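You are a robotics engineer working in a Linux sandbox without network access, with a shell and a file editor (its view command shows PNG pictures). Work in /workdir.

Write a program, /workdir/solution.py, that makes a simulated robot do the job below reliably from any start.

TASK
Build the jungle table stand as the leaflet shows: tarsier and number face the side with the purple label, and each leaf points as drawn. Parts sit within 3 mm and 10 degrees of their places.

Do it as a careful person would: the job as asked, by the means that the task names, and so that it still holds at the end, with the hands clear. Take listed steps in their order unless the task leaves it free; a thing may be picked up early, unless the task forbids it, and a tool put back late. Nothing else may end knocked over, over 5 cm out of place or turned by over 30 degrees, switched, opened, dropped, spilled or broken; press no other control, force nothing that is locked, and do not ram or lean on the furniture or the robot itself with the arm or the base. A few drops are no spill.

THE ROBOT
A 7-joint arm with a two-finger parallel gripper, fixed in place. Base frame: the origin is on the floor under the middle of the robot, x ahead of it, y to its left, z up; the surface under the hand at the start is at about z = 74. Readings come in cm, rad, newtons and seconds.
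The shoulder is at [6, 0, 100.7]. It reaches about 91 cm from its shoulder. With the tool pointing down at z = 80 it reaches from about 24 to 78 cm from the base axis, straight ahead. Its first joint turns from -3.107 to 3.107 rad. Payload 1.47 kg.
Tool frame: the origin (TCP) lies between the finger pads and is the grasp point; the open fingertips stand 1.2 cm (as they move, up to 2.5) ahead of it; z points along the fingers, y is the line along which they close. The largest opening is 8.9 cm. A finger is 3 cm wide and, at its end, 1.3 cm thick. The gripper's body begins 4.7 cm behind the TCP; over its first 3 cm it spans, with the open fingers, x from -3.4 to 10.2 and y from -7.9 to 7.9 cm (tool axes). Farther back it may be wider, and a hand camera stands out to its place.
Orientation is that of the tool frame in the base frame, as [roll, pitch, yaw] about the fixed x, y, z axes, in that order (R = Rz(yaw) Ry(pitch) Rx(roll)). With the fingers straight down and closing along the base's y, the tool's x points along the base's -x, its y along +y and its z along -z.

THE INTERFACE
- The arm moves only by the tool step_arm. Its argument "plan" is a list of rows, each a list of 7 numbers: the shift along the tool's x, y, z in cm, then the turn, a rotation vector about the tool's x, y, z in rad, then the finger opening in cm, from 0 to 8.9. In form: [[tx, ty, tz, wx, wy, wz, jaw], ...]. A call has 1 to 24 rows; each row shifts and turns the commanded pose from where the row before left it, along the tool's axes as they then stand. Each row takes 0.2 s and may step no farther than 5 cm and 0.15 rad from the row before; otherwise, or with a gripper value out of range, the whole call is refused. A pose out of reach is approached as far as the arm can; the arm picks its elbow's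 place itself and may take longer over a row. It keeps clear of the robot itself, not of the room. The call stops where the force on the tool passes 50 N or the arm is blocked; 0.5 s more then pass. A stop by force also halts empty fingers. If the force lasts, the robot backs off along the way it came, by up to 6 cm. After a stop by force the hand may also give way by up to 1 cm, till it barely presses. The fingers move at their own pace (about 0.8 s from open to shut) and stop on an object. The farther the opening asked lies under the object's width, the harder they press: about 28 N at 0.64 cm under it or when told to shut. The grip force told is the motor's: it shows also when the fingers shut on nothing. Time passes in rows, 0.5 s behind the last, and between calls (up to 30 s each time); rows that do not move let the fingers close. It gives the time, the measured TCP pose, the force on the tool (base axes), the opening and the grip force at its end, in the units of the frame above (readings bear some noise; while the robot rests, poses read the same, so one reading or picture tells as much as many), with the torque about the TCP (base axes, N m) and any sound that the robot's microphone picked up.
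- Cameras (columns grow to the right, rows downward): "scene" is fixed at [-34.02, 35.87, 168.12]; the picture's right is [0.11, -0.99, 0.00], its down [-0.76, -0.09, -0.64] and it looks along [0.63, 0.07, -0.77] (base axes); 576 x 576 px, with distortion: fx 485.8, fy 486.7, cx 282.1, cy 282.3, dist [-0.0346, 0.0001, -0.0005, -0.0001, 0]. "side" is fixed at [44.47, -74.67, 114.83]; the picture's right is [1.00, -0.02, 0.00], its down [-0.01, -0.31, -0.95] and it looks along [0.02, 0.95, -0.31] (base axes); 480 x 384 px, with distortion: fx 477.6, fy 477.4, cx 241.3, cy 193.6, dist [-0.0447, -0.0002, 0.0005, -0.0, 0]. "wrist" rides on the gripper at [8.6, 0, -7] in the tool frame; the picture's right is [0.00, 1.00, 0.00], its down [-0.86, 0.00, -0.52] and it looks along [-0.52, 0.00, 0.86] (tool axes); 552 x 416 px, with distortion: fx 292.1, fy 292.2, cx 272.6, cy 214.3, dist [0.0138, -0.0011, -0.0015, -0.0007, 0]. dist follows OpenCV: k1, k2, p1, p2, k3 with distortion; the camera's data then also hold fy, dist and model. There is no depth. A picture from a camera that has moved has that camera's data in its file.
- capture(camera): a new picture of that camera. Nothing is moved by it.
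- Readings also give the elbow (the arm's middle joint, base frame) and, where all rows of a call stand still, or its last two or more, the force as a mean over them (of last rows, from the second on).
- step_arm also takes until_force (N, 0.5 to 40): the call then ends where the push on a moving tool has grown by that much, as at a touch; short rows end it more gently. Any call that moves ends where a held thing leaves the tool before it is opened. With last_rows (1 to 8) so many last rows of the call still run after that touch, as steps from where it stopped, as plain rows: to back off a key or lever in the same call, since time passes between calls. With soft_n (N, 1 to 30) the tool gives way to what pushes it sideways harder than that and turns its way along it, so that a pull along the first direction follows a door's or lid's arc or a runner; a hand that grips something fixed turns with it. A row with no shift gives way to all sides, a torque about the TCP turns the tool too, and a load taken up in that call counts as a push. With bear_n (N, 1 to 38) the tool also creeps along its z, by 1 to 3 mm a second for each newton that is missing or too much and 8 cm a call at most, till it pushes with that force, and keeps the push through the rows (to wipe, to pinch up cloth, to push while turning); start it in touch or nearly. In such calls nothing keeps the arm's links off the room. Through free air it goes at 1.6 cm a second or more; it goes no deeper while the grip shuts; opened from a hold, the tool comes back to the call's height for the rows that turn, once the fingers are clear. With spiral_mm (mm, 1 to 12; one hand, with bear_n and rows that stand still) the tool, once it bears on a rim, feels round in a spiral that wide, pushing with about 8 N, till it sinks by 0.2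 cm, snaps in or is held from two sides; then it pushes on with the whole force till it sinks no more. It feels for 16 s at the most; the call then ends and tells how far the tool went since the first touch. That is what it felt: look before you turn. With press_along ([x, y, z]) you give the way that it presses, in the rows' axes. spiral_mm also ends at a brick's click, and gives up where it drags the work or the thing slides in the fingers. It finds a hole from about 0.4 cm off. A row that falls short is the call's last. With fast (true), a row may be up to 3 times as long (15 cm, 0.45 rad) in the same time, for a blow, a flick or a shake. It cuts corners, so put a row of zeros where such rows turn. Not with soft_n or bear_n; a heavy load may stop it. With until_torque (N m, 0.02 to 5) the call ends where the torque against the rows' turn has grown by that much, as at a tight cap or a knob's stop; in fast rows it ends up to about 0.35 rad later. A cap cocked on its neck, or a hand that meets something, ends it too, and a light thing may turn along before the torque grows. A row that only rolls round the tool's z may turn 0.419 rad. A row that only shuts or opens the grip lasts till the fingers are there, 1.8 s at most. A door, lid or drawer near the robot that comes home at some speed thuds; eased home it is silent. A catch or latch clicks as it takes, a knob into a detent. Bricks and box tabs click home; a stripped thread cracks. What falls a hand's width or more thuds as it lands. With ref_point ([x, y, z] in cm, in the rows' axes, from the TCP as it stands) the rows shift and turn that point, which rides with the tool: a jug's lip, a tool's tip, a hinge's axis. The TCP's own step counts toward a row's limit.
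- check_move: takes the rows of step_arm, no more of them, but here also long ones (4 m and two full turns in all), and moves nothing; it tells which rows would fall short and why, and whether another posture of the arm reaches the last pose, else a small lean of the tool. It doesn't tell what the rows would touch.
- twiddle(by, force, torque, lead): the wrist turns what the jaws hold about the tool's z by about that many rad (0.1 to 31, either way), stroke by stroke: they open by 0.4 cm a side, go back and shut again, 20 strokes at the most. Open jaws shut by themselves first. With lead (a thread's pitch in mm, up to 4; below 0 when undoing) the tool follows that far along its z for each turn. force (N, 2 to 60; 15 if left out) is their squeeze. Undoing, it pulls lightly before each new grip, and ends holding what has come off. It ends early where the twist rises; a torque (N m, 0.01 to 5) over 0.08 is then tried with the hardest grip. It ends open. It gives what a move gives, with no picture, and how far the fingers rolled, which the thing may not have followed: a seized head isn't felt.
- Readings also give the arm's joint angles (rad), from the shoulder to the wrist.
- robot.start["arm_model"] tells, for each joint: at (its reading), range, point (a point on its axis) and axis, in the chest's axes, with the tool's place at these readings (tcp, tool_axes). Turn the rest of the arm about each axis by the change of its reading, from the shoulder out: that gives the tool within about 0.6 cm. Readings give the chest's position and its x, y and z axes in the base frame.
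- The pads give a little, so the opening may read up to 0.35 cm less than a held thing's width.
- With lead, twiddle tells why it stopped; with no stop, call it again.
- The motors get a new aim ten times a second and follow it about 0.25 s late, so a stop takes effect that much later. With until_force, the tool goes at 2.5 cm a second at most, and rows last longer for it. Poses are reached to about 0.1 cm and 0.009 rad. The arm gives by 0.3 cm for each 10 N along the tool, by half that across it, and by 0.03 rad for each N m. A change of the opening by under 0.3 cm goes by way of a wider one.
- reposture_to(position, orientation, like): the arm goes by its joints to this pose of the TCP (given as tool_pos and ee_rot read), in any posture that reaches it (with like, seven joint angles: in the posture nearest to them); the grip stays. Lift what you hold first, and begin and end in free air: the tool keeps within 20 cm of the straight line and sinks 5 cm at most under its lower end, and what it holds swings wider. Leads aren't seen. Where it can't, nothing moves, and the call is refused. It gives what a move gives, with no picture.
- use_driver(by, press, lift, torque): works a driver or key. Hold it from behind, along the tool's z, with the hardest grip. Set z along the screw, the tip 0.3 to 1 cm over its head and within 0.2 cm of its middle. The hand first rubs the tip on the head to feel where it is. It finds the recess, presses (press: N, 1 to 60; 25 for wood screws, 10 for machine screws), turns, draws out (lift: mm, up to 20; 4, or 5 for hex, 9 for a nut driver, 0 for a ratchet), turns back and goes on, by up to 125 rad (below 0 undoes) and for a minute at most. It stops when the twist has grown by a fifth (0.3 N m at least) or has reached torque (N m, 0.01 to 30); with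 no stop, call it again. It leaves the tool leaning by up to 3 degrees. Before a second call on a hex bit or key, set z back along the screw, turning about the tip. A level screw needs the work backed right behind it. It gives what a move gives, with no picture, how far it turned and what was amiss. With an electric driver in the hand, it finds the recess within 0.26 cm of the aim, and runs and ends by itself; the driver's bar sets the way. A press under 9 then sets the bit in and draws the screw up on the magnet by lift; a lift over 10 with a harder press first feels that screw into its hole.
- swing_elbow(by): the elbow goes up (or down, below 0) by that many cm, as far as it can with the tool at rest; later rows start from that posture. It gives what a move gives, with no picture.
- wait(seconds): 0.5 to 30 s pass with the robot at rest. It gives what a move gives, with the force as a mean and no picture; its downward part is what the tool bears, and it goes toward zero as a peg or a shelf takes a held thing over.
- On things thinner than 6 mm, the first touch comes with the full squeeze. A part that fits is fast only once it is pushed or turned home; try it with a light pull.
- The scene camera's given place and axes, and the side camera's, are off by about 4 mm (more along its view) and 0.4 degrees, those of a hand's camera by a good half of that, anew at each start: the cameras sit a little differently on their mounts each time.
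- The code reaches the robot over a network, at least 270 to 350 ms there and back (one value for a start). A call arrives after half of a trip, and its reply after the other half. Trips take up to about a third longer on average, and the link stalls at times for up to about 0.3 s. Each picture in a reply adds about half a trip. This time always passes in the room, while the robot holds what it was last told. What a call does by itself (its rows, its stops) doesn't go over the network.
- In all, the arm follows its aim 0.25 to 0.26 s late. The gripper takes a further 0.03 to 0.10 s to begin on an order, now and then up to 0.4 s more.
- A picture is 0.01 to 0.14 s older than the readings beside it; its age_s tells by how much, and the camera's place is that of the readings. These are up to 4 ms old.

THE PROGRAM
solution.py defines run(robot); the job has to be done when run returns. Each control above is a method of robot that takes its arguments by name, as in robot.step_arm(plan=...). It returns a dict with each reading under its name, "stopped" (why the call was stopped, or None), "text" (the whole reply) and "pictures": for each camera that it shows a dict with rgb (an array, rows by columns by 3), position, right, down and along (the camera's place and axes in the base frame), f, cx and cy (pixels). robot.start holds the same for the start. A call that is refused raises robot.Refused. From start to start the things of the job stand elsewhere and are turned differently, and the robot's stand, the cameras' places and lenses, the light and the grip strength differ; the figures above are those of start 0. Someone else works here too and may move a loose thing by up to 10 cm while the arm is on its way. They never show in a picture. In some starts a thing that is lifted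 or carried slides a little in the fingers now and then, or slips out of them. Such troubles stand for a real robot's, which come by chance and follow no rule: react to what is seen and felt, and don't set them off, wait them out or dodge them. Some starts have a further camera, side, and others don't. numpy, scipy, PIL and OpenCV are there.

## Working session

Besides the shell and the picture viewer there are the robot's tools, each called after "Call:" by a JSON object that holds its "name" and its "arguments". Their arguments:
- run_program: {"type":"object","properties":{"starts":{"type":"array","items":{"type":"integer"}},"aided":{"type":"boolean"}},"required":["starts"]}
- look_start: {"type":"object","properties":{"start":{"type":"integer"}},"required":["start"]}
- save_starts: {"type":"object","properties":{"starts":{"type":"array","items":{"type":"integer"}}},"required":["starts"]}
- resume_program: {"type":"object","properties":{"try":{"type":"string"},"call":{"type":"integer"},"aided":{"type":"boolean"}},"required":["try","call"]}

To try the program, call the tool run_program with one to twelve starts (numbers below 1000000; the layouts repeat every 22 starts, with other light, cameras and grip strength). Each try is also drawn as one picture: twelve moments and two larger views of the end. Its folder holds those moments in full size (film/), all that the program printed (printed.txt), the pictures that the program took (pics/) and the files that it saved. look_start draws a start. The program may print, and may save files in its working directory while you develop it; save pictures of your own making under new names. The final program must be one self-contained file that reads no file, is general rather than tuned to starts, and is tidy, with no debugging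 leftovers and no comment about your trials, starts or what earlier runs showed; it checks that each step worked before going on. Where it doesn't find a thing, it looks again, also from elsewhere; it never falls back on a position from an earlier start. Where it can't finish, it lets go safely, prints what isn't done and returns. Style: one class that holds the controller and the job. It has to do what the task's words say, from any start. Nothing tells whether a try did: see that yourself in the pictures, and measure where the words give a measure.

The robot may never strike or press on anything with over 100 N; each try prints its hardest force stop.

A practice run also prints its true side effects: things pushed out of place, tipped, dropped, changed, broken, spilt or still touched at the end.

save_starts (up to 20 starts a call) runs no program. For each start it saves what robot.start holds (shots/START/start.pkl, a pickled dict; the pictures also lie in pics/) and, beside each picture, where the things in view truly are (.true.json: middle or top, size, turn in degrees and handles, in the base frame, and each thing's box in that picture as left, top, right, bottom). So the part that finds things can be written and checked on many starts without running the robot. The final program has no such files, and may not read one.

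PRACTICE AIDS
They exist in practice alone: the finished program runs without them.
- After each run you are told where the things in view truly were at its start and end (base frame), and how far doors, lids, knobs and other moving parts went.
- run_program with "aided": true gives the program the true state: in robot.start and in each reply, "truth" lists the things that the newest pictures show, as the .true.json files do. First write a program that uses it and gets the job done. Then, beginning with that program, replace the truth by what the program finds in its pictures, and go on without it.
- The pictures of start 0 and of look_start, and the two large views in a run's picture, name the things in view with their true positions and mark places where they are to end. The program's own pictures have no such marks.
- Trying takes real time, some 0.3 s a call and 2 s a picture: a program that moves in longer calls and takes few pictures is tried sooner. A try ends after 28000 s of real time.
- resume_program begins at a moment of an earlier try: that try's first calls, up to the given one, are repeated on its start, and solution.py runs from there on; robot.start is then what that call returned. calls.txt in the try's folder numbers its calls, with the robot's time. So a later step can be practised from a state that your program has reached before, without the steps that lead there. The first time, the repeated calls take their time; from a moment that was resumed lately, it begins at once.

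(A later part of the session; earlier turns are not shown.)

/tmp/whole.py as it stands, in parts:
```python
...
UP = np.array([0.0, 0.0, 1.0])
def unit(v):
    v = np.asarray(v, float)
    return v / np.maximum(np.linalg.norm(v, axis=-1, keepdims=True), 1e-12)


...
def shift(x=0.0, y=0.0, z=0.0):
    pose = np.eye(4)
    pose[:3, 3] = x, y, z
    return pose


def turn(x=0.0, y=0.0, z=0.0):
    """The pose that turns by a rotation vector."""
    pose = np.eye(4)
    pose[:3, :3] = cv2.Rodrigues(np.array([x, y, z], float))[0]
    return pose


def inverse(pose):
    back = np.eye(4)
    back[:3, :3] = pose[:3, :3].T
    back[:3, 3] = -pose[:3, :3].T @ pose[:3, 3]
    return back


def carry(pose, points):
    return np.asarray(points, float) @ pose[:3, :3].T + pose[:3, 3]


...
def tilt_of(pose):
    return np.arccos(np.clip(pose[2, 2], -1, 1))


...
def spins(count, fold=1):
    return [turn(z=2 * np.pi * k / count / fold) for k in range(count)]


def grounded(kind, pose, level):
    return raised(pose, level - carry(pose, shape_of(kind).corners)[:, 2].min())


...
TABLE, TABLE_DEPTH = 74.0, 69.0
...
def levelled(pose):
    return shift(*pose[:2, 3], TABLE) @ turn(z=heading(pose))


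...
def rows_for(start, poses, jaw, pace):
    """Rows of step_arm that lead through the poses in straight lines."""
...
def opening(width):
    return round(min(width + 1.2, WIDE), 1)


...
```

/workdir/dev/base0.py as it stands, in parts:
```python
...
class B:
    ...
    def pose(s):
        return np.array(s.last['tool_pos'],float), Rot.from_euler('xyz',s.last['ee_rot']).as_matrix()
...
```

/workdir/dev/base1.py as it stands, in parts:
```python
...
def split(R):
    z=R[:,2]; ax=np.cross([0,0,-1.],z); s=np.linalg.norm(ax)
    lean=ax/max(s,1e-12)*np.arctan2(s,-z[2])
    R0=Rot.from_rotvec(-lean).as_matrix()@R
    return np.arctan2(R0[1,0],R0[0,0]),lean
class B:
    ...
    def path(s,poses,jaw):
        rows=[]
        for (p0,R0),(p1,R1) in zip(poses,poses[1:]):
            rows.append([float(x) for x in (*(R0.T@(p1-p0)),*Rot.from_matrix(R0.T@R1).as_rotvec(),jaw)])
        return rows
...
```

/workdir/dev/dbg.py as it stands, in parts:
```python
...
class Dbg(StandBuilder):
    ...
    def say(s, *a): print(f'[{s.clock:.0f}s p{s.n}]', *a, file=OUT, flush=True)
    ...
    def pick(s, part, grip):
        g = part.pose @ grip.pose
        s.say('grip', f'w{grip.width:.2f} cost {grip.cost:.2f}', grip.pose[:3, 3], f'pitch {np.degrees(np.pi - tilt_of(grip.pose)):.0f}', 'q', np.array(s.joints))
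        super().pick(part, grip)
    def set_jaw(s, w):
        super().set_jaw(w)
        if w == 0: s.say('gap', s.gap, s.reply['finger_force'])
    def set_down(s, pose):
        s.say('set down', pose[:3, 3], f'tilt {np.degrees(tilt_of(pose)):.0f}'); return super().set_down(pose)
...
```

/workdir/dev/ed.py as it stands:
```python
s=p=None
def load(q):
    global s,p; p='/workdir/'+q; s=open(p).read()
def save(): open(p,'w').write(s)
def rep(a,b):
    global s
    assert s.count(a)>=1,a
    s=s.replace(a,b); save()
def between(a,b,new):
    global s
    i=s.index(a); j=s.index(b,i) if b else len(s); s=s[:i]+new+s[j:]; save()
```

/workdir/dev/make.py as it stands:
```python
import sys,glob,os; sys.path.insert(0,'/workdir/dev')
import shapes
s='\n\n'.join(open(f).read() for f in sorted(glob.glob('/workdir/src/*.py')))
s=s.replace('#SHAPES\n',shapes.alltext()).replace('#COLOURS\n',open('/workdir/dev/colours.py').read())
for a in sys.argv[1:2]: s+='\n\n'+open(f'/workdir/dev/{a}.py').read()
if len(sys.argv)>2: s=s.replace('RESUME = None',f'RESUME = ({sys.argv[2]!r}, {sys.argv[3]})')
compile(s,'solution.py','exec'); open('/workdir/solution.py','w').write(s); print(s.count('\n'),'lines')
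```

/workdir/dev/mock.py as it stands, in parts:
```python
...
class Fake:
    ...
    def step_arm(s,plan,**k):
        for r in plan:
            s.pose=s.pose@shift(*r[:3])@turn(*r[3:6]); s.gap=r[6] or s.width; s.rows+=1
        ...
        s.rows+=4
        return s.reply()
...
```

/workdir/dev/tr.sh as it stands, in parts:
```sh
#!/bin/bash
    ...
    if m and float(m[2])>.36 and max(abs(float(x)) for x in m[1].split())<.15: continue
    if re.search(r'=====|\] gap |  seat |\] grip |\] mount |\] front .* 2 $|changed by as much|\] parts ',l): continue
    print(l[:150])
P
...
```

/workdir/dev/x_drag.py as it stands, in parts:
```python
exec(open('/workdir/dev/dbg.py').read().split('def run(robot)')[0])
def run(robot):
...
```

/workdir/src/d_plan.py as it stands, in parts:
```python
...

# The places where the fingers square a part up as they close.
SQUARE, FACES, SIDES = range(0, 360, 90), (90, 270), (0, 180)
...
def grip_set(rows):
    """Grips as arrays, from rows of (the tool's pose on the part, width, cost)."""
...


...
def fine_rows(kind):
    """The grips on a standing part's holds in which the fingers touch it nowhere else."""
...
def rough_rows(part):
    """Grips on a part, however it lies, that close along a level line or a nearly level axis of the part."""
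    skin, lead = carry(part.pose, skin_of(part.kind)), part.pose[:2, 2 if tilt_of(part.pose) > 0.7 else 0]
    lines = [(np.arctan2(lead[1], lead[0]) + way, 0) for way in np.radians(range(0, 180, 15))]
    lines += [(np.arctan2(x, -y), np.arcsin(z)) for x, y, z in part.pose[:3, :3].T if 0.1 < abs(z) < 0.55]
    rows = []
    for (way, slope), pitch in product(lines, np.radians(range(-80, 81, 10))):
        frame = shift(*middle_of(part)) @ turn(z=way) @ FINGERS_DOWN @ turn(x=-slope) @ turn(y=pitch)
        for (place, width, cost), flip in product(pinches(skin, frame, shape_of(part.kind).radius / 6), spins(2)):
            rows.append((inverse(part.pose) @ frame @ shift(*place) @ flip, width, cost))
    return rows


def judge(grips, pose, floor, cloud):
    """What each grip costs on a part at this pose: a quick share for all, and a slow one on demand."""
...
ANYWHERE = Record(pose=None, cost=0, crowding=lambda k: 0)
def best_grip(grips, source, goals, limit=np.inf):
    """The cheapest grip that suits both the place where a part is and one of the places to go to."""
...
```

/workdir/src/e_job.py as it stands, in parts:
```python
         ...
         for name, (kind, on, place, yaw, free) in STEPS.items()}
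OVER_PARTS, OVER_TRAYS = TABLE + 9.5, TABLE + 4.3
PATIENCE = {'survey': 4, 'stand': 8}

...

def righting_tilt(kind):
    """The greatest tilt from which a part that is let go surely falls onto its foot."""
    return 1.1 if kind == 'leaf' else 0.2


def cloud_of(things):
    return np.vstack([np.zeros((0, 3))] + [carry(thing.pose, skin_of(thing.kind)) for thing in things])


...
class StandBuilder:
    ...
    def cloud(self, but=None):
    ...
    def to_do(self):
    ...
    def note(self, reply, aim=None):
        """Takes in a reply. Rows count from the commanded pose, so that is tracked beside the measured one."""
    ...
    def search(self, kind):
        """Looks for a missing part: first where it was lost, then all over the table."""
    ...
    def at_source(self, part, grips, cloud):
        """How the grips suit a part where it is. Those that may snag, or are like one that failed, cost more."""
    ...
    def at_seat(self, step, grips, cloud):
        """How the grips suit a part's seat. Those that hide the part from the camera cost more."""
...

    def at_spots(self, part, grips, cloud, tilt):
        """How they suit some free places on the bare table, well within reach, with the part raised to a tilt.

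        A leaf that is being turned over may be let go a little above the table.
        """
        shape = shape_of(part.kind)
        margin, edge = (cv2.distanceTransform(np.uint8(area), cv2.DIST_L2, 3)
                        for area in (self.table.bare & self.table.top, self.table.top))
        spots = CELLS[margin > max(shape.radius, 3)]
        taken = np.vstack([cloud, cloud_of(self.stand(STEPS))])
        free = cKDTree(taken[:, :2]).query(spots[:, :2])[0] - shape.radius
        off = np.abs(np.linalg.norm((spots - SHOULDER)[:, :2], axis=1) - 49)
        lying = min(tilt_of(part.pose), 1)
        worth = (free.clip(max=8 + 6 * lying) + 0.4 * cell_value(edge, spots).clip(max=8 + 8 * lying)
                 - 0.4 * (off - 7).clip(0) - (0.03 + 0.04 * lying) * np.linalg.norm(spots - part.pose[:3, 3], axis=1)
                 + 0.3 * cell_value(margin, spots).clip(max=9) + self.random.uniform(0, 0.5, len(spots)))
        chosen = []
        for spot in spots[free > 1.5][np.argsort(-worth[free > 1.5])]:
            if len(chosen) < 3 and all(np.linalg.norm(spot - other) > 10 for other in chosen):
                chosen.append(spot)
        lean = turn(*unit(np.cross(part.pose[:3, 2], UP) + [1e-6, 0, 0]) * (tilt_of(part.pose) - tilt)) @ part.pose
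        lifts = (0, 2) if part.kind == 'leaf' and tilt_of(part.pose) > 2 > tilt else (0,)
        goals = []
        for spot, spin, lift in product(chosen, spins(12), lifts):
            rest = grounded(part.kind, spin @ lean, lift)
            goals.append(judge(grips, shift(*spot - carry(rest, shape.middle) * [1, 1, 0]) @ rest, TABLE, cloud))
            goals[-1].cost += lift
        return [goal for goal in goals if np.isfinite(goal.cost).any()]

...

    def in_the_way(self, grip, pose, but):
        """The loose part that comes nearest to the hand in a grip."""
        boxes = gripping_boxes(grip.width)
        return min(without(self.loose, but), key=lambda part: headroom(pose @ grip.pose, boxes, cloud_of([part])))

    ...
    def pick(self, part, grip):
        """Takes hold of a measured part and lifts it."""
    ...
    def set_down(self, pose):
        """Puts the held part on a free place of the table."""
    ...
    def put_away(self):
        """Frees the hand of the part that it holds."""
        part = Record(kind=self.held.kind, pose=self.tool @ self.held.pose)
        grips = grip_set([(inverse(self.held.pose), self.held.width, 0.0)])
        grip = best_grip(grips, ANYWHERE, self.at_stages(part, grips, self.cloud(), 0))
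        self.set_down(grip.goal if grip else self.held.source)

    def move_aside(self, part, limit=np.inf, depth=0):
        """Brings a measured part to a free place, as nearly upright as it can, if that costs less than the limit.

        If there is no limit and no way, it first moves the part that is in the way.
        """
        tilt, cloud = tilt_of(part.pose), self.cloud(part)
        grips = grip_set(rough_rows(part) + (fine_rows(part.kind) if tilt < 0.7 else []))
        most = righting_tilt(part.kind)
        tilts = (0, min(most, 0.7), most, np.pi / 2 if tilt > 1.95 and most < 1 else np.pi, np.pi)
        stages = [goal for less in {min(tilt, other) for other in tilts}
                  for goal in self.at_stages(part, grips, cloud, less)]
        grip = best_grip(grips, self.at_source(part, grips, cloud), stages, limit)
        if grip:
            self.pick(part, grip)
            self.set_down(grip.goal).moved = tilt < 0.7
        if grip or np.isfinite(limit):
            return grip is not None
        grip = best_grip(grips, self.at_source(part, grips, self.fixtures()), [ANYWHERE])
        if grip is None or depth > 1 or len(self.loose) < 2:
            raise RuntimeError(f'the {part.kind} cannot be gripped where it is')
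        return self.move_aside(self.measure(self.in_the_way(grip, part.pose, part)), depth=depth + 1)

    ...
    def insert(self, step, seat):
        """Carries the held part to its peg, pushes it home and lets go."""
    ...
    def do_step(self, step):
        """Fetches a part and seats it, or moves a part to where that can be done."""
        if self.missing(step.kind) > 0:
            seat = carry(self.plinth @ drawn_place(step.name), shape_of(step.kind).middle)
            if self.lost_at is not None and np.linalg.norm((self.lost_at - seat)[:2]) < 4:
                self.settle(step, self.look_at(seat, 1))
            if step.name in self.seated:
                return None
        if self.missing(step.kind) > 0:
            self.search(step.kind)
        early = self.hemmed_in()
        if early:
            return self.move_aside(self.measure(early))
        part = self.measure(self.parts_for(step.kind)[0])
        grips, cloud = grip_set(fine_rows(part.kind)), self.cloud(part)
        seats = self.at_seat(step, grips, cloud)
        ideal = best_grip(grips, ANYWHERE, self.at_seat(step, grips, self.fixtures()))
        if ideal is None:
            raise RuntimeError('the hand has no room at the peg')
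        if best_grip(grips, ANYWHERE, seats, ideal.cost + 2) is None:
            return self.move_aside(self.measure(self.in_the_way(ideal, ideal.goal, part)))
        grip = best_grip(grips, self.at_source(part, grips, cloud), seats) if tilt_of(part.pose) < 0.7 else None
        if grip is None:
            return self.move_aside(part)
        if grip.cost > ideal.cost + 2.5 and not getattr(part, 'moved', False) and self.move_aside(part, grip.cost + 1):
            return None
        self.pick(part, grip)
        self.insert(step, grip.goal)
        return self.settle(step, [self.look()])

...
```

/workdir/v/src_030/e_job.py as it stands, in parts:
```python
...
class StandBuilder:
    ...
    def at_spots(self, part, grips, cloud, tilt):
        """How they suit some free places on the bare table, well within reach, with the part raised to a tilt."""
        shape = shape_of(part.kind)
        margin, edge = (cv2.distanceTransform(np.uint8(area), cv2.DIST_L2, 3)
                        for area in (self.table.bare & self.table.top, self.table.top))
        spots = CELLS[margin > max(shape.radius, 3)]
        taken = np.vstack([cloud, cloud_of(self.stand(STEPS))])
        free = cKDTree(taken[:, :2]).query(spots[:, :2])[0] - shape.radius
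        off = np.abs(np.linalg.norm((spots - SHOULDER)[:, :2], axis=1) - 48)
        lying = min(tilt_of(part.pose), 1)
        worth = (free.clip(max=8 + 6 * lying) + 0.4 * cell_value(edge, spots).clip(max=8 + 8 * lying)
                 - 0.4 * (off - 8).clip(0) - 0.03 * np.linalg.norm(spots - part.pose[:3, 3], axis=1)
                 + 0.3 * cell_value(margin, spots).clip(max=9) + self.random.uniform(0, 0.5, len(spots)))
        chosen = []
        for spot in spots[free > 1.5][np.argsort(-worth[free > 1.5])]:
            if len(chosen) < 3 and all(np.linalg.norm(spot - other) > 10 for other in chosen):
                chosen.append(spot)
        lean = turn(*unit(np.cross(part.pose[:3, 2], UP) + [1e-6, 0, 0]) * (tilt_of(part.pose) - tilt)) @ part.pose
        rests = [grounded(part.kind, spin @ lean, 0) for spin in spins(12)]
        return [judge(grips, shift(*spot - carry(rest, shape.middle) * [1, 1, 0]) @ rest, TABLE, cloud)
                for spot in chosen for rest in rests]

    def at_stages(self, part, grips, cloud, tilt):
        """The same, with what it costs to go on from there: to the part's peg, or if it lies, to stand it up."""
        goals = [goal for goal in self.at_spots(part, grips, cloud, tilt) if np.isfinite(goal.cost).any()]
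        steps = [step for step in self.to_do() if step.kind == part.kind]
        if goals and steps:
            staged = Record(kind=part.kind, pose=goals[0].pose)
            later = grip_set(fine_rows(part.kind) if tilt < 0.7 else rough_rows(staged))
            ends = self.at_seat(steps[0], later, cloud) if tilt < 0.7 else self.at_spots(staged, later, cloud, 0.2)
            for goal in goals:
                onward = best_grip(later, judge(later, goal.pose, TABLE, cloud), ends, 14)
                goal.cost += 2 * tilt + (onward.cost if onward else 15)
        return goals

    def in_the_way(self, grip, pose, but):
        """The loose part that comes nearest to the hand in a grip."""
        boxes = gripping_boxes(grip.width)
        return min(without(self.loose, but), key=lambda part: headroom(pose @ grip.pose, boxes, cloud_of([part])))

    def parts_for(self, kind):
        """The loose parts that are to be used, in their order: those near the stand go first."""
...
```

```bash
cd /workdir && python3 - <<'P'
import sys; sys.path.insert(0,'dev')
from ed import *
load('src/e_job.py')
between("def righting_tilt(kind):","def cloud_of",'''def righted(pose, tilt):
    """The pose, turned the shortest way toward upright till it has this tilt at most."""
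    return turn(*unit(np.cross(pose[:3, 2], UP) + [1e-6, 0, 0]) * max(tilt_of(pose) - tilt, 0)) @ pose


def footings(part):
    """The leans from which a part that is let go ends on its foot. A leaf on its back is set down tip first."""
    tilt = tilt_of(part.pose)
    if part.kind == 'leaf' and tilt > 2:
        return [turn(y=1.1), turn(y=1.35)]
    return [righted(part.pose, most) for most in (0, 0.6 if part.kind == 'leaf' else 0.2)[:1 + (tilt > 0.05)]]


def beddings(part):
    """The leans at which a lying part may be put down on its way to standing."""
    tilt = tilt_of(part.pose)
    return [part.pose] * (tilt > LYING) + [righted(part.pose, np.pi / 2)] * (tilt > 1.95 and part.kind != 'leaf')


''')
rep("OVER_PARTS, OVER_TRAYS = TABLE + 9.5, TABLE + 4.3\n","OVER_PARTS, OVER_TRAYS = TABLE + 9.5, TABLE + 4.3\n")
rep("""    def at_spots(self, part, grips, cloud, tilt):
        \"\"\"How they suit some free places on the bare table, well within reach, with the part raised to a tilt.

        A leaf that is being turned over may be let go a little above the table.
        \"\"\"
""","""    def at_spots(self, part, grips, cloud, lean):
        \"\"\"How they suit some free places on the bare table, well within reach, with the part at a lean.\"\"\"
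""")
between("        lean = turn(*unit(np.cross(part.pose[:3, 2], UP)","    def in_the_way",'''        rests = [grounded(part.kind, spin @ lean, 0) for spin in spins(12)]
        goals = [judge(grips, shift(*spot - carry(rest, shape.middle) * [1, 1, 0]) @ rest, TABLE, cloud)
                 for spot in chosen for rest in rests]
        return [goal for goal in goals if np.isfinite(goal.cost).any()]

    def at_stages(self, part, grips, cloud):
        """The same, with what it costs to go on from there: to the part's peg, or if it lies, to stand it up."""
        stages, steps = [], [step for step in self.to_do() if step.kind == part.kind]
        for lean, stands in [(lean, True) for lean in footings(part)] + [(lean, False) for lean in beddings(part)]:
            goals = self.at_spots(part, grips, cloud, lean)
            if goals and steps:
                staged = Record(kind=part.kind, pose=goals[0].pose)
                later = grip_set(fine_rows(part.kind) if stands else rough_rows(staged))
                ends = (self.at_seat(steps[0], later, cloud) if stands
                        else self.at_spots(staged, later, cloud, footings(staged)[-1]))
                for goal in goals:
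                    rest = levelled(goal.pose) if stands and tilt_of(lean) > 0.45 else goal.pose
                    onward = best_grip(later, judge(later, rest, TABLE, cloud), ends, 20)
                    goal.cost += 2 * tilt_of(lean) + (onward.cost if onward else 22)
            stages += goals
        return stages

''')
rep("""        part = Record(kind=self.held.kind, pose=self.tool @ self.held.pose)
        grips = grip_set([(inverse(self.held.pose), self.held.width, 0.0)])
        grip = best_grip(grips, ANYWHERE, self.at_stages(part, grips, self.cloud(), 0))
""","""        part = Record(kind=self.held.kind, pose=self.held.source)
        grips = grip_set([(inverse(self.held.pose), self.held.width, 0.0)])
        grip = best_grip(grips, ANYWHERE, self.at_stages(part, grips, self.cloud()))
""")
between("        tilt, cloud = tilt_of(part.pose), self.cloud(part)\n        grips = grip_set(rough_rows(part) +","        if grip or np.isfinite(limit):",'''        stands, cloud = tilt_of(part.pose) < LYING, self.cloud(part)
        grips = grip_set(rough_rows(part) + (fine_rows(part.kind) if stands else []))
        grip = best_grip(grips, self.at_source(part, grips, cloud), self.at_stages(part, grips, cloud), limit)
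        if grip:
            self.pick(part, grip)
            self.set_down(grip.goal).moved = stands
''')
rep("if tilt_of(part.pose) < 0.7 else None","if tilt_of(part.pose) < LYING else None")
load('src/d_plan.py')
rep("2 if tilt_of(part.pose) > 0.7 else 0]","2 if tilt_of(part.pose) > LYING else 0]")
rep("# The places where the fingers square","LYING = 0.7  # A part that is tilted more than this counts as lying.\n\n# The places where the fingers square")
P
sed -i 's/(1.2 if kind==.leaf. else .7)/(1.4 if kind=="leaf" else .7)/' dev/t38.py; cd dev && OMP_NUM_THREADS=1 python3 t38.py
```

```text
cane tilt 90 down [ 0.3 -0.9 -0. ] y non-int of type 'numpy.bool'
cane tilt 180 down [-0. -0.  1.] y non-int of type 'numpy.bool'
stump tilt 96 down [-0.8 -0.5  0.1] y non-int of type 'numpy.bool'
stump tilt 140 down [-0.  -0.6  0.8] y non-int of type 'numpy.bool'
stump tilt 136 down [0.5 0.5 0.7] y non-int of type 'numpy.bool'
stump tilt 180 down [-0. -0.  1.] y non-int of type 'numpy.bool'
crown tilt 84 down [-0.7  0.7 -0.1] y non-int of type 'numpy.bool'
crown tilt 79 down [-1.   0.1 -0.2] y non-int of type 'numpy.bool'
crown tilt 180 down [-0. -0.  1.] y non-int of type 'numpy.bool'
crown tilt 148 down [-0.5 -0.   0.9] y non-int of type 'numpy.bool'
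flower tilt 180 down [-0. -0.  1.] y non-int of type 'numpy.bool'
flower tilt 79 down [-0.8  0.5 -0.2] y non-int of type 'numpy.bool'
sign tilt 101 down [-0.1 -1.   0.2] y non-int of type 'numpy.bool'
sign tilt 92 down [ 0.4 -0.9  0. ] y non-int of type 'numpy.bool'
sign tilt 78 down [ 1.  -0.  -0.2] y non-int of type 'numpy.bool'
sign tilt 175 down [ 0.1 -0.   1. ] y non-int of type 'numpy.bool'
ear tilt 90 down [-0. -1. -0.] y non-int of type 'numpy.bool'
ear tilt 99 down [ 1.  -0.   0.2] y non-int of type 'numpy.bool'
ear tilt 130 down [ 0.8 -0.   0.6] y non-int of type 'numpy.bool'
head tilt 104 down [-0.  -1.   0.3] y non-int of type 'numpy.bool'
head tilt 152 down [-0.  -0.5  0.9] y non-int of type 'numpy.bool'
head tilt 96 down [-1.  -0.3  0.1] y non-int of type 'numpy.bool'
head tilt 130 down [ 0.5 -0.5  0.6] y non-int of type 'numpy.bool'
body tilt 104 down [-0.9  0.3  0.2] y non-int of type 'numpy.bool'
body tilt 82 down [-0.  -1.  -0.1] y non-int of type 'numpy.bool'
body tilt 122 down [-0.8 -0.2  0.5] y non-int of type 'numpy.bool'
body tilt 126 down [-0.  -0.8  0.6] y non-int of type 'numpy.bool'
body tilt 92 down [-0.6 -0.8  0. ] y non-int of type 'numpy.bool'
body tilt 143 down [0.  0.6 0.8] y non-int of type 'numpy.bool'
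body tilt 180 down [-0. -0.  1.] y non-int of type 'numpy.bool'
leaf tilt 170 down [-0.2 -0.   1. ] y non-int of type 'numpy.bool'
leaf tilt 90 down [-0.1  1.   0. ] y non-int of type 'numpy.bool'
```

```bash
cd /workdir && python3 - <<'P'
import sys; sys.path.insert(0,'dev')
from ed import *
load('src/e_job.py')
rep("""    return [righted(part.pose, most) for most in (0, 0.6 if part.kind == 'leaf' else 0.2)[:1 + (tilt > 0.05)]]
""","""    leans = [righted(part.pose, 0), righted(part.pose, 0.6 if part.kind == 'leaf' else 0.2)]
    return leans if tilt > 0.05 else leans[:1]
""")
rep("""    return [part.pose] * (tilt > LYING) + [righted(part.pose, np.pi / 2)] * (tilt > 1.95 and part.kind != 'leaf')
""","""    if tilt > 1.95 and part.kind != 'leaf':
        return [part.pose, righted(part.pose, np.pi / 2)]
    return [part.pose] if tilt > LYING else []
""")
P
cd dev && (OMP_NUM_THREADS=1 python3 t38.py leaf cane stump crown flower > /tmp/a.txt & OMP_NUM_THREADS=1 python3 t38.py sign ear head body > /tmp/b.txt; wait); cat /tmp/a.txt /tmp/b.txt
```

```text
leaf tilt 170 down [-0.2 -0.   1. ] c18.1 w3.7 L0>0 t170 (4s) | c11.4 w2.7 L30>83 t77 (3s)
leaf tilt 90 down [-0.1  1.   0. ] c26.9 w1.2 L0>0 t90 (2s) | c26.8 w1.2 L0>0 t90 (2s) | c26.8 w1.2 L0>0 t90 (2s) | c26.8 w1.2 L0>0 t90 (2s)
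cane tilt 90 down [ 0.3 -0.9 -0. ] c10.7 w2.7 L0>0 t90 (4s) | c4.8 w2.3 L10>68 t11 (5s)
cane tilt 180 down [-0. -0.  1.] c13.4 w2.7 L80>11 t90 (22s) | c4.6 w2.7 L60>30 t0 (3s)
stump tilt 96 down [-0.8 -0.5  0.1] c12.2 w4.7 L0>0 t96 (7s) | c7.2 w4.3 L20>64 t11 (6s)
stump tilt 140 down [-0.  -0.6  0.8] c12.1 w4.6 L30>20 t90 (11s) | c6.0 w4.3 L20>59 t11 (10s)
stump tilt 136 down [0.5 0.5 0.7] c14.8 w4.9 L40>21 t90 (12s) | c5.9 w4.4 L60>19 t11 (10s)
stump tilt 180 down [-0. -0.  1.] c14.2 w4.6 L60>30 t90 (18s) | c6.6 w4.3 L10>69 t11 (9s)
crown tilt 84 down [-0.7  0.7 -0.1] c3.7 w3.7 L30>55 t0 (8s)
crown tilt 79 down [-1.   0.1 -0.2] c4.1 w4.9 L20>59 t0 (8s)
crown tilt 180 down [-0. -0.  1.] c10.6 w2.7 L60>30 t90 (18s) | c4.1 w4.9 L50>40 t0 (8s)
crown tilt 148 down [-0.5 -0.   0.9] c9.0 w2.7 L30>28 t90 (9s) | c3.9 w4.9 L30>60 t0 (8s)
flower tilt 180 down [-0. -0.  1.] c18.6 w1.8 L30>60 t90 (9s) | c5.8 w3.0 L20>59 t11 (12s)
flower tilt 79 down [-0.8  0.5 -0.2] c4.7 w3.0 L10>69 t0 (12s)
sign tilt 101 down [-0.1 -1.   0.2] c12.7 w2.7 L0>0 t101 (6s) | c5.6 w4.8 L50>48 t11 (4s)
sign tilt 92 down [ 0.4 -0.9  0. ] c12.5 w2.7 L0>0 t92 (5s) | c6.5 w2.7 L20>60 t11 (6s)
sign tilt 78 down [ 1.  -0.  -0.2] c3.6 w0.8 L20>47 t11 (8s)
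sign tilt 175 down [ 0.1 -0.   1. ] c10.1 w2.7 L20>66 t90 (17s) | c3.1 w0.8 L40>50 t0 (6s)
ear tilt 90 down [-0. -1. -0.] c13.7 w2.3 L0>0 t90 (5s) | c8.3 w2.1 L20>59 t11 (4s)
ear tilt 99 down [ 1.  -0.   0.2] c11.8 w1.2 L0>0 t99 (4s) | c5.8 w1.3 L60>28 t11 (4s)
ear tilt 130 down [ 0.8 -0.   0.6] c12.4 w1.2 L30>10 t90 (7s) | c5.2 w1.3 L50>29 t11 (4s)
head tilt 104 down [-0.  -1.   0.3] c9.9 w5.9 L0>0 t104 (12s) | c4.5 w5.6 L30>63 t11 (13s)
head tilt 152 down [-0.  -0.5  0.9] c11.9 w5.6 L30>32 t90 (17s) | c4.0 w5.6 L20>59 t11 (13s)
head tilt 96 down [-1.  -0.3  0.1] c4.9 w4.9 L30>55 t11 (16s)
head tilt 130 down [ 0.5 -0.5  0.6] c9.5 w5.5 L10>30 t90 (20s) | c4.3 w5.5 L20>59 t11 (12s)
body tilt 104 down [-0.9  0.3  0.2] c6.5 w4.4 L30>63 t11 (7s)
body tilt 82 down [-0.  -1.  -0.1] c9.0 w4.2 L12>12 t82 (10s) | c4.1 w4.0 L40>31 t11 (8s)
body tilt 122 down [-0.8 -0.2  0.5] c9.4 w6.1 L10>22 t90 (12s) | c4.1 w6.1 L30>49 t11 (11s)
body tilt 126 down [-0.  -0.8  0.6] c10.5 w4.0 L30>6 t90 (11s) | c4.3 w4.0 L30>49 t11 (9s)
body tilt 92 down [-0.6 -0.8  0. ] c7.9 w1.3 L20>60 t11 (8s)
body tilt 143 down [0.  0.6 0.8] c8.4 w4.3 L30>23 t90 (16s) | c3.4 w4.3 L40>39 t11 (12s)
body tilt 180 down [-0. -0.  1.] c11.4 w4.0 L30>60 t90 (13s) | c4.7 w4.0 L60>19 t11 (8s)
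```

```bash
cd /workdir && python3 - <<'P'
import sys; sys.path.insert(0,'dev')
from ed import *
load('src/e_job.py')
rep("righted(part.pose, 0.6 if part.kind == 'leaf' else 0.2)","righted(part.pose, 1.1 if part.kind == 'leaf' else 0.2)")
load('dev/dbg.py')
rep("""        super().pick(part, grip)
""","""        super().pick(part, grip)
    def rise(s, by):
        if by == 1.5: s.say(f'load {s.weight:.1f} {s.torque:.3f}')
        super().rise(by)
""")
load('dev/tr.sh')
rep("""    if re.search(r'=====""","""    m=re.search(r'load (\\S+) (\\S+)',l)
    if m and abs(float(m[1]))<1.8 and float(m[2])<.06: continue
    if re.search(r'=====""")
open('dev/dbgd.py','w').write(open('dev/dbg.py').read()+'''
_ins, _follow = Dbg.insert, Dbg.follow
Dbg.dropped, Dbg.doom = set(), False
RNG = np.random.default_rng(int(time.time() * 1000) % 100000)
def insert(s, step, seat):
    s.doom = step.name not in s.dropped and RNG.random() < {'leaf': 1, 'cane': 0.25}.get(step.kind, 0.5)
    s.dropped.add(step.name)
    return _ins(s, step, seat)
def follow(s, poses, pace=4.0, **options):
    if not (s.doom and s.held): return _follow(s, poses, pace, **options)
    s.doom = False
    rows = rows_for(s.aim, poses, s.jaw, pace)
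    rows = rows[:max(int(RNG.uniform(0.1, 0.85) * len(rows)), 3)]
    for row in rows[-2:]: row.numbers[6] = opening(s.held.width)
    for first in range(-(-len(rows) % 24), len(rows), 24):
        some = rows[max(first, 0):first + 24]
        s.note(s.robot.step_arm(plan=[row.numbers for row in some]), some[-1].end)
    kind = s.held.kind; s.jaw = opening(s.held.width)
    s.say('DROP', kind, 0, (s.tool @ s.held.pose)[:3, 3])
    s.held, s.lost_at = None, s.tool[:3, 3]
    raise RuntimeError(f'the {kind} was dropped for practice')
Dbg.insert, Dbg.follow = insert, follow
''')
P
cd dev && (OMP_NUM_THREADS=1 python3 mock.py "range(0,22,2)" > /tmp/a.txt & OMP_NUM_THREADS=1 python3 mock.py "range(1,22,2)" > /tmp/b.txt; wait); cat /tmp/a.txt /tmp/b.txt | cut -c1-330
```

```text
The stand is built.
S0: 17/17 pics 88 rows 2922 cpu 22 | ear(w1.2 c2.9 L20>20) leaf(w2.7 c2.6 L10>10) cane(w1.0 c2.5 L20>20)
The stand is built.
S2: 17/17 pics 96 rows 3361 cpu 27 | *head(w5.5 c3.2 L10>10) ear(w1.2 c3.8 L20>20) leaf(w2.7 c2.1 L4>10) *leaf(w2.7 c6.5 L40>20)
The stand is built.
S4: 17/17 pics 92 rows 3070 cpu 25 | *leaf(w2.7 c3.0 L21>0)
The stand is built.
S6: 17/17 pics 100 rows 3516 cpu 36 | *head(w4.8 c2.7 L20>20) *ear(w2.1 c6.7 L20>20) *leaf(w3.7 c3.5 L0>0) sign(w0.8 c2.1 L30>30)
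The stand is built.
S8: 17/17 pics 100 rows 3354 cpu 30 | *sign(w0.8 c1.1 L20>20) *leaf(w2.7 c2.5 L0>0) leaf(w2.7 c2.6 L10>10) *cane(w2.7 c2.6 L30>30)
The stand is built.
S10: 17/17 pics 92 rows 3179 cpu 15 | *leaf(w2.7 c3.9 L0>0) leaf(w2.7 c2.1 L11>10)
The stand is built.
S12: 17/17 pics 92 rows 3031 cpu 17 | *sign(w0.8 c2.7 L30>30)
The stand is built.
S14: 17/17 pics 88 rows 2912 cpu 17 | ear(w1.2 c2.9 L10>10)
The stand is built.
S16: 17/17 pics 92 rows 3022 cpu 16 | *head(w4.8 c2.2 L10>10) leaf(w2.7 c2.1 L0>0)
The stand is built.
S18: 17/17 pics 100 rows 3298 cpu 36 | *stump(w1.0 c5.1 L50>50) flower(w2.8 c2.8 L10>10) *head(w5.6 c2.0 L10>10) *leaf(w2.7 c4.6 L21>0) leaf(w2.7 c2.7 L10>10)
The stand is built.
S20: 17/17 pics 108 rows 3756 cpu 45 | *flower(w2.9 c3.8 L30>30) *flower(w2.8 c2.8 L30>30) *ear(w1.3 c3.6 L20>20) *leaf(w2.7 c3.1 L21>0) *leaf(w2.7 c5.6 L41>20)
The stand is built.
S1: 17/17 pics 96 rows 3146 cpu 35 | *flower(w2.8 c2.8 L31>30) *body(w4.3 c3.0 L20>20) ear(w1.2 c2.4 L0>0) leaf(w2.7 c4.0 L0>0)
The stand is built.
S3: 17/17 pics 104 rows 3686 cpu 66 | *ear(w2.1 c13.6 L30>9)t90 *ear(w2.1 c9.6 L20>59)t11 *leaf(w3.7 c5.7 L0>1) *leaf(w2.7 c4.9 L18>0) leaf(w2.7 c4.0 L21>0)
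The stand is built.
S5: 17/17 pics 100 rows 3492 cpu 31 | *body(w1.0 c2.9 L20>20) ear(w1.2 c3.1 L0>0) *leaf(w3.7 c3.5 L0>0) *leaf(w2.7 c4.4 L1>1)t21
The stand is built.
S7: 17/17 pics 92 rows 3030 cpu 21 | *head(w4.8 c2.7 L20>20)
The stand is built.
S9: 17/17 pics 104 rows 3629 cpu 39 | *cane(w1.0 c0.1 L0>0) *body(w4.3 c2.9 L20>20) *head(w5.6 c3.9 L40>40) ear(w1.2 c2.2 L10>10) *cane(w1.0 c2.5 L30>30)
The stand is built.
S11: 17/17 pics 96 rows 3195 cpu 29 | *leaf(w2.7 c4.9 L11>11)t21 leaf(w2.7 c2.5 L10>10) *cane(w1.0 c2.3 L20>20)
The stand is built.
S13: 17/17 pics 96 rows 3189 cpu 19 | *head(w5.6 c2.3 L10>10) ear(w1.2 c2.5 L10>10) *leaf(w2.7 c2.6 L0>0) leaf(w2.7 c2.6 L9>30)
The stand is built.
S15: 17/17 pics 88 rows 2886 cpu 14 | 
The stand is built.
S17: 17/17 pics 96 rows 3112 cpu 22 | *ear(w2.1 c5.7 L10>10) leaf(w2.7 c2.9 L17>10) *leaf(w2.7 c3.2 L21>0)
The stand is built.
S19: 17/17 pics 104 rows 3494 cpu 48 | flower(w2.8 c2.4 L10>10) *ear(w2.1 c7.5 L40>40) *leaf(w2.7 c5.0 L21>0) *leaf(w2.7 c4.7 L1>1)t21 leaf(w2.7 c2.6 L10>10) *cane(w2.7 c2.1 L20>20)
  plinth now [ 63.3 -10.3  74. ] 133.0
The stand is built.
S21: 17/17 pics 104 rows 3695 cpu 32 | *head(w4.8 c2.0 L10>10) *ear(w2.1 c9.8 L20>59)t11 leaf(w2.7 c2.3 L6>10) *sign(w4.8 c3.5 L40>40)
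```

```bash
cd /workdir && for f in runs/0[23]*_start*/trace.txt; do python3 - $f <<'P'
import sys,re
L=open(sys.argv[1]).read().split('\n')
for i,l in enumerate(L):
    m=re.search(r'grip w(\S+)',l)
    if m and 'aside' in L[i-1]:
        k=L[i-1].split()[3]; w=float(m[1])
        if (k=='leaf' and w>3) or (k=='ear' and w>1.6):
            print(sys.argv[1][5:17],k,l[l.index('grip'):][:52],'|',' | '.join(x[x.index(']')+2:][:58] for x in L[i+1:i+7] if re.search('gap \S+ \S+$|held|!!|measured',x))[:170])
P
done | head -30
```

```text
024_start2/t leaf grip w3.811528723306928 cost 3.62 [4.82 0.66 3.49] p | gap 3.8 27.7 | STOP stopped in row 20: the held thing left the tool; the  | !! right leaf the leaf has left the fingers | STOP stopped in row 1: the held thing left the t
024_start2/t leaf grip w3.669325715119257 cost 7.86 [ 4.34 -0.   -0.83 | gap 3.68 27.7 | held [ 0.02  0.08 -0.04] [ 0.5  0.1 -0.6] m0.63 | [ 0.01   | measured leaf 0.84 [62.02 -6.05 74.34] yaw -94 tilt 12 loo
024_start21/ ear grip w3.0532624202122247 cost 3.08 [0.49 2.05 1.46]  | !! right ear the fingers met something beside the ear | measured ear 0.88 [ 26.92 -49.28  74.64] yaw -54 tilt 91 l
024_start21/ ear grip w2.0692674133985847 cost 5.75 [-0.08  2.33  3.2 | gap 0.0 22.6 | !! right ear the fingers did not close on the ear as they  | measured ear 0.86 [ 28.76 -46.09  75.28] yaw 52 tilt 95 lo
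026_start111 leaf grip w3.7460358541611214 cost 4.16 [ 4.75 -0.09  3.1 | gap 3.73 27.2 | held [0.01 0.04 0.01] [-0.2 -0.4  0.4] m0.67 | [0.   0.04  | measured leaf 0.87 [ 33.72 -58.6   74.5 ] yaw 123 tilt 22 
026_start113 leaf grip w3.7538512367939267 cost 6.56 [4.19 0.   3.  ]  | gap 3.76 27.9 | held [ 0.    0.04 -0.  ] [ 0.2  0.1 -0.8] m0.72 | [ 0.02   | measured leaf 0.84 [51.12 10.34 74.53] yaw -176 tilt 22 lo
026_start114 leaf grip w3.67599158744287 cost 6.39 [ 3.82 -0.13  3.94] | gap 1.64 20.9 | !! right leaf the fingers did not close on the leaf as the | measured leaf 0.85 [50.67 25.2  75.88] yaw -169 tilt 90 lo
026_start119 leaf grip w3.752198176644919 cost 4.76 [ 4.71 -0.12  3.37 | !! right leaf the fingers met something beside the leaf | measured leaf 0.85 [24.39 63.58 74.6 ] yaw -83 tilt 2 loos
026_start119 leaf grip w3.654546734657508 cost 5.88 [ 2.89 -0.26  3.83 | gap 3.62 28.1 | held [-0.02  0.02  0.01] [-1.1  0.  -0.8] m0.52 | [0.07 0. | measured leaf 0.92 [18.97 68.3  74.49] yaw 147 tilt 22 loo
026_start123 leaf grip w3.749014366746337 cost 6.06 [ 4.07 -0.01  3.67 | gap 3.77 27.6 | held [-0.04  0.13  0.01] [ 0.4  0.4 -1. ] m0.15 | [-0.09   | measured leaf 0.73 [ 7.82 47.4  74.54] yaw -45 tilt 0 loos
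028_start112 leaf grip w3.80 cost 9.08 [3.16 0.23 3.59] pitch 52 q [ 0 | gap 3.79 27.7 | held [-0.07  0.04 -0.  ] [ 0.5 -0.  -0.9] m0.76 | [-0.07   | measured leaf 0.94 [ 68.89 -18.99  74.51] yaw 16 tilt 22 l
028_start115 leaf grip w3.75 cost 4.69 [ 3.47 -0.2   3.07] pitch 0 q [ | gap 3.77 27.5 | held [-0.03  0.02  0.01] [-0.6  0.5 -0.8] m0.61 | [0.   0. | measured leaf 0.80 [11.43 71.16 74.49] yaw 56 tilt 22 loos
028_start124 leaf grip w3.75 cost 6.14 [4.22 0.05 3.6 ] pitch 17 q [ 0 | gap 3.76 28.2 | held [-0.05 -0.1   0.01] [ 0.  -0.   0.7] m0.66 | [-0.02 - | measured leaf 0.80 [42.03 32.98 74.55] yaw -90 tilt 0 loos
028_start125 leaf grip w3.67 cost 7.46 [ 4.4  -0.01  4.1 ] pitch 31 q  | gap 3.68 28.0 | held [-0.03 -0.04 -0.02] [ 0.1 -0.3  0.7] m0.56 | [-0.07 - | measured leaf 0.90 [59.42 37.16 74.48] yaw 33 tilt 22 loos
028_start127 ear grip w2.26 cost 4.58 [-0.83  0.84  3.67] pitch 10 q  | gap 2.23 27.7 | held [-0.02 -0.05  0.01] [-0.4 -0.  -0.2] m0.43 | [ 0.03 -
028_start128 leaf grip w3.67 cost 4.63 [3.9  0.03 3.24] pitch 4 q [ 0. | gap 3.68 28.1 | held [-0.13  0.04 -0.  ] [-0.2 -0.1 -0.8] m0.68 | [-0.13   | measured leaf 0.79 [66.57 -9.33 74.47] yaw 169 tilt 22 loo
028_start129 ear grip w2.06 cost 6.39 [-0.01 -0.57  3.33] pitch 40 q  | gap 2.06 28.0 | held [0.02 0.07 0.  ] [ 0.4  0.1 -0.1] m0.57 | [0.02 0.08 
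028_start129 leaf grip w3.67 cost 8.39 [4.42 0.02 4.07] pitch 31 q [ 0 | gap 3.65 28.0 | held [ 0.1   0.1  -0.01] [-0.   0.2 -1.4] m0.77 | [ 0.06   | measured leaf 0.91 [37.93 44.43 74.52] yaw -50 tilt 21 loo
028_start131 ear grip w2.50 cost 11.16 [0.62 2.32 0.48] pitch 90 q [- | gap 2.14 25.0 | held [-0.06  0.    0.08] [ 0.  -0.2  0.1] m0.20 | [ 0.38 -
028_start131 ear grip w2.06 cost 7.55 [-0.02  2.35  2.33] pitch 70 q  | gap 2.09 24.9 | held [-0.01 -0.   -0.  ] [ 0.   0.3 -0.5] m0.66 | [-0.   -
028_start138 ear grip w2.06 cost 5.82 [0.02 0.45 3.35] pitch 30 q [ 0 | gap 2.09 27.9 | held [-0.03 -0.37  0.03] [ 0.2 -0.2 -0.7] m0.58 | [ 0.02 -
028_start138 leaf grip w3.67 cost 4.91 [3.27 0.01 3.45] pitch 0 q [ 1. | gap 3.67 28.2 | held [-0.11  0.05  0.01] [-0.1  0.  -0.9] m0.67 | [-0.08   | measured leaf 0.71 [ 4.21 50.85 74.56] yaw -45 tilt 0 loos
029_start133 leaf grip w3.67 cost 3.54 [4.46 0.05 3.41] pitch 8 q [-0. | gap 3.67 27.3 | held [-0.06  0.02  0.  ] [-0.2 -0.3 -0.5] m0.63 | [-0.06   | measured leaf 0.80 [ 33.84 -57.78  74.49] yaw 124 tilt 22 
029_start142 leaf grip w3.79 cost 24.92 [ 5.78  0.27 -0.2 ] pitch 172  | gap 3.79 25.7 | held [ 0.01  0.05 -0.05] [ 0.6 -0.6 -0.2] m0.58 | [ 0.1    | measured leaf 0.94 [ 64.6  -18.7   75.41] yaw 150 tilt 169
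029_start142 leaf grip w3.78 cost 24.41 [ 4.47  0.12 -0.52] pitch 169  | gap 3.76 25.3 | held [ 0.04  0.05 -0.02] [ 0.3 -0.4 -0.4] m0.64 | [ 0.08   | measured leaf 0.64 [ 66.14 -17.    75.39] yaw 124 tilt 169
029_start142 leaf grip w3.79 cost 24.46 [ 4.49  0.11 -0.52] pitch 169  | gap 3.74 24.8 | held [ 0.01  0.16 -0.02] [ 1.  -0.5 -1.7] m0.57 | [ 0.1    | measured leaf 0.70 [ 65.11 -18.11  75.42] yaw 165 tilt 169
029_start142 leaf grip w3.68 cost 12.15 [ 5.25  0.09 -0.62] pitch 140  | gap 3.68 26.0 | held [ 0.02  0.04 -0.03] [ 0.  -0.2 -0.4] m0.58 | [ 0.23   | measured leaf 0.66 [ 33.46 -47.16  74.29] yaw 77 tilt 13 l
029_start149 ear grip w2.26 cost 4.63 [-0.43  0.44  3.77] pitch 10 q  | gap 2.22 27.8 | held [ 0.03 -0.05  0.  ] [-0.2  0.   0.5] m0.41 | [ 0.07 -
029_start149 leaf grip w3.81 cost 24.58 [ 3.63 -0.38 -0.66] pitch 170  | gap 3.79 27.5 | held [-0.05 -0.12 -0.01] [-1.4  0.2  1.2] m0.56 | [-0.05 - | measured leaf 0.91 [ 54.26 -42.05  75.43] yaw 6 tilt 170 l
029_start149 leaf grip w3.73 cost 13.06 [ 4.63 -0.09 -1.05] pitch 140  | gap 3.79 28.1 | held [ 0.02 -0.14 -0.1 ] [0.1 0.2 1.8] m0.71 | [ 0.03 -0.1 | measured leaf 0.80 [ 40.24 -40.75  74.54] yaw 161 tilt 22 <stdin>:8: SyntaxWarning: invalid escape sequence '\S'
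<stdin>:8: SyntaxWarning: invalid escape sequence '\S'
<stdin>:8: SyntaxWarning: invalid escape sequence '\S'
<stdin>:8: SyntaxWarning: invalid escape sequence '\S'
<stdin>:8: SyntaxWarning: invalid escape sequence '\S'
<stdin>:8: SyntaxWarning: invalid escape sequence '\S'
<stdin>:8: SyntaxWarning: invalid escape sequence '\S'
<stdin>:8: SyntaxWarning: invalid escape sequence '\S'
<stdin>:8: SyntaxWarning: invalid escape sequence '\S'
<stdin>:8: SyntaxWarning: invalid escape sequence '\S'
<stdin>:8: SyntaxWarning: invalid escape sequence '\S'
<stdin>:8: SyntaxWarning: invalid escape sequence '\S'
<stdin>:8: SyntaxWarning: invalid escape sequence '\S'
<stdin>:8: SyntaxWarning: invalid escape sequence '\S'
<stdin>:8: SyntaxWarning: invalid escape sequence '\S'
<stdin>:8: SyntaxWarning: invalid escape sequence '\S'
<stdin>:8: SyntaxWarning: invalid escape sequence '\S'
<stdin>:8: SyntaxWarning: invalid escape sequence '\S'
<stdin>:8: SyntaxWarning: invalid escape sequence '\S'
<stdin>:8: SyntaxWarning: invalid escape sequence '\S'
<stdin>:8: SyntaxWarning: invalid escape sequence '\S'
<stdin>:8: SyntaxWarning: invalid escape sequence '\S'
<stdin>:8: SyntaxWarning: invalid escape sequence '\S'
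<stdin>:8: SyntaxWarning: invalid escape sequence '\S'
<stdin>:8: SyntaxWarning: invalid escape sequence '\S'
<stdin>:8: SyntaxWarning: invalid escape sequence '\S'
<stdin>:8: SyntaxWarning: invalid escape sequence '\S'
<stdin>:8: SyntaxWarning: invalid escape sequence '\S'
<stdin>:8: SyntaxWarning: invalid escape sequence '\S'
<stdin>:8: SyntaxWarning: invalid escape sequence '\S'
<stdin>:8: SyntaxWarning: invalid escape sequence '\S'
<stdin>:8: SyntaxWarning: invalid escape sequence '\S'
<stdin>:8: SyntaxWarning: invalid escape sequence '\S'
Exception ignored on flushing sys.stdout:
BrokenPipeError: [Errno 32] Broken pipe
<stdin>:8: SyntaxWarning: invalid escape sequence '\S'
Exception ignored on flushing sys.stdout:
BrokenPipeError: [Errno 32] Broken pipe
<stdin>:8: SyntaxWarning: invalid escape sequence '\S'
Exception ignored on flushing sys.stdout:
BrokenPipeError: [Errno 32] Broken pipe
<stdin>:8: SyntaxWarning: invalid escape sequence '\S'
<stdin>:8: SyntaxWarning: invalid escape sequence '\S'
Exception ignored on flushing sys.stdout:
BrokenPipeError: [Errno 32] Broken pipe
<stdin>:8: SyntaxWarning: invalid escape sequence '\S'
<stdin>:8: SyntaxWarning: invalid escape sequence '\S'
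Exception ignored on flushing sys.stdout:
BrokenPipeError: [Errno 32] Broken pipe
<stdin>:8: SyntaxWarning: invalid escape sequence '\S'
<stdin>:8: SyntaxWarning: invalid escape sequence '\S'
<stdin>:8: SyntaxWarning: invalid escape sequence '\S'
<stdin>:8: SyntaxWarning: invalid escape sequence '\S'
<stdin>:8: SyntaxWarning: invalid escape sequence '\S'
Exception ignored on flushing sys.stdout:
BrokenPipeError: [Errno 32] Broken pipe
```

```bash
cd /workdir && python3 - <<'P'
import sys; sys.path.insert(0,'dev')
from ed import *
load('src/e_job.py')
rep("A leaf on its back is set down tip first.","A leaf on its back is stood on either end.")
rep("return [turn(y=1.1), turn(y=1.35)]","return [turn(y=1.1), turn(y=1.35), turn(y=-1.1)]")
P
cd dev && OMP_NUM_THREADS=1 python3 t38.py leaf; cd .. && python3 dev/make.py dbgd; cat dev/drops.py
```

```text
leaf tilt 170 down [-0.2 -0.   1. ] c13.7 w3.7 L30>77 t63 (3s)
leaf tilt 90 down [-0.1  1.   0. ] c5.5 w1.2 L0>27 t63 (3s)
2044 lines
import sys,re,glob
import numpy as np
for f in sorted(sum([glob.glob(f'/workdir/runs/{r}/trace.txt') for r in sys.argv[1:]],[])):
    L=open(f).read().split('\n'); out=[]
    for i,l in enumerate(L):
        m=re.search(r'DROP (\w+) (\d) \[(.*?)\]',l); tag=None
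        if m: kind,tag,p=m[1],'m'+m[2],np.array(m[3].split(),float)
        m=re.search(r'!! .* the (\w+) has left',l)
        if m:
            q=[re.search(r'\[([-\d., ]+)\]$',x) for x in L[i-1:i+2] if 'STOP' in x]
            kind,tag,p=m[1],'SLIP',np.array(q[0][1].split(','),float) if q and q[0] else np.full(3,np.nan)
        if tag:
            for x in L[i+1:i+14]:
                m=re.search(r'new %s \S+ \[(.*?)\] tilt (\d+)'%kind,x)
                if m: out.append(f'{kind} {tag} z{p[2]-74:.0f} d{np.linalg.norm(np.array(m[1].split(),float)[:2]-p[:2]):.0f} t{m[2]}'); break
            else: out.append(f'{kind} {tag} z{p[2]-74:.0f} LOST')
    print(f.split('/')[-2],'; '.join(out))
```

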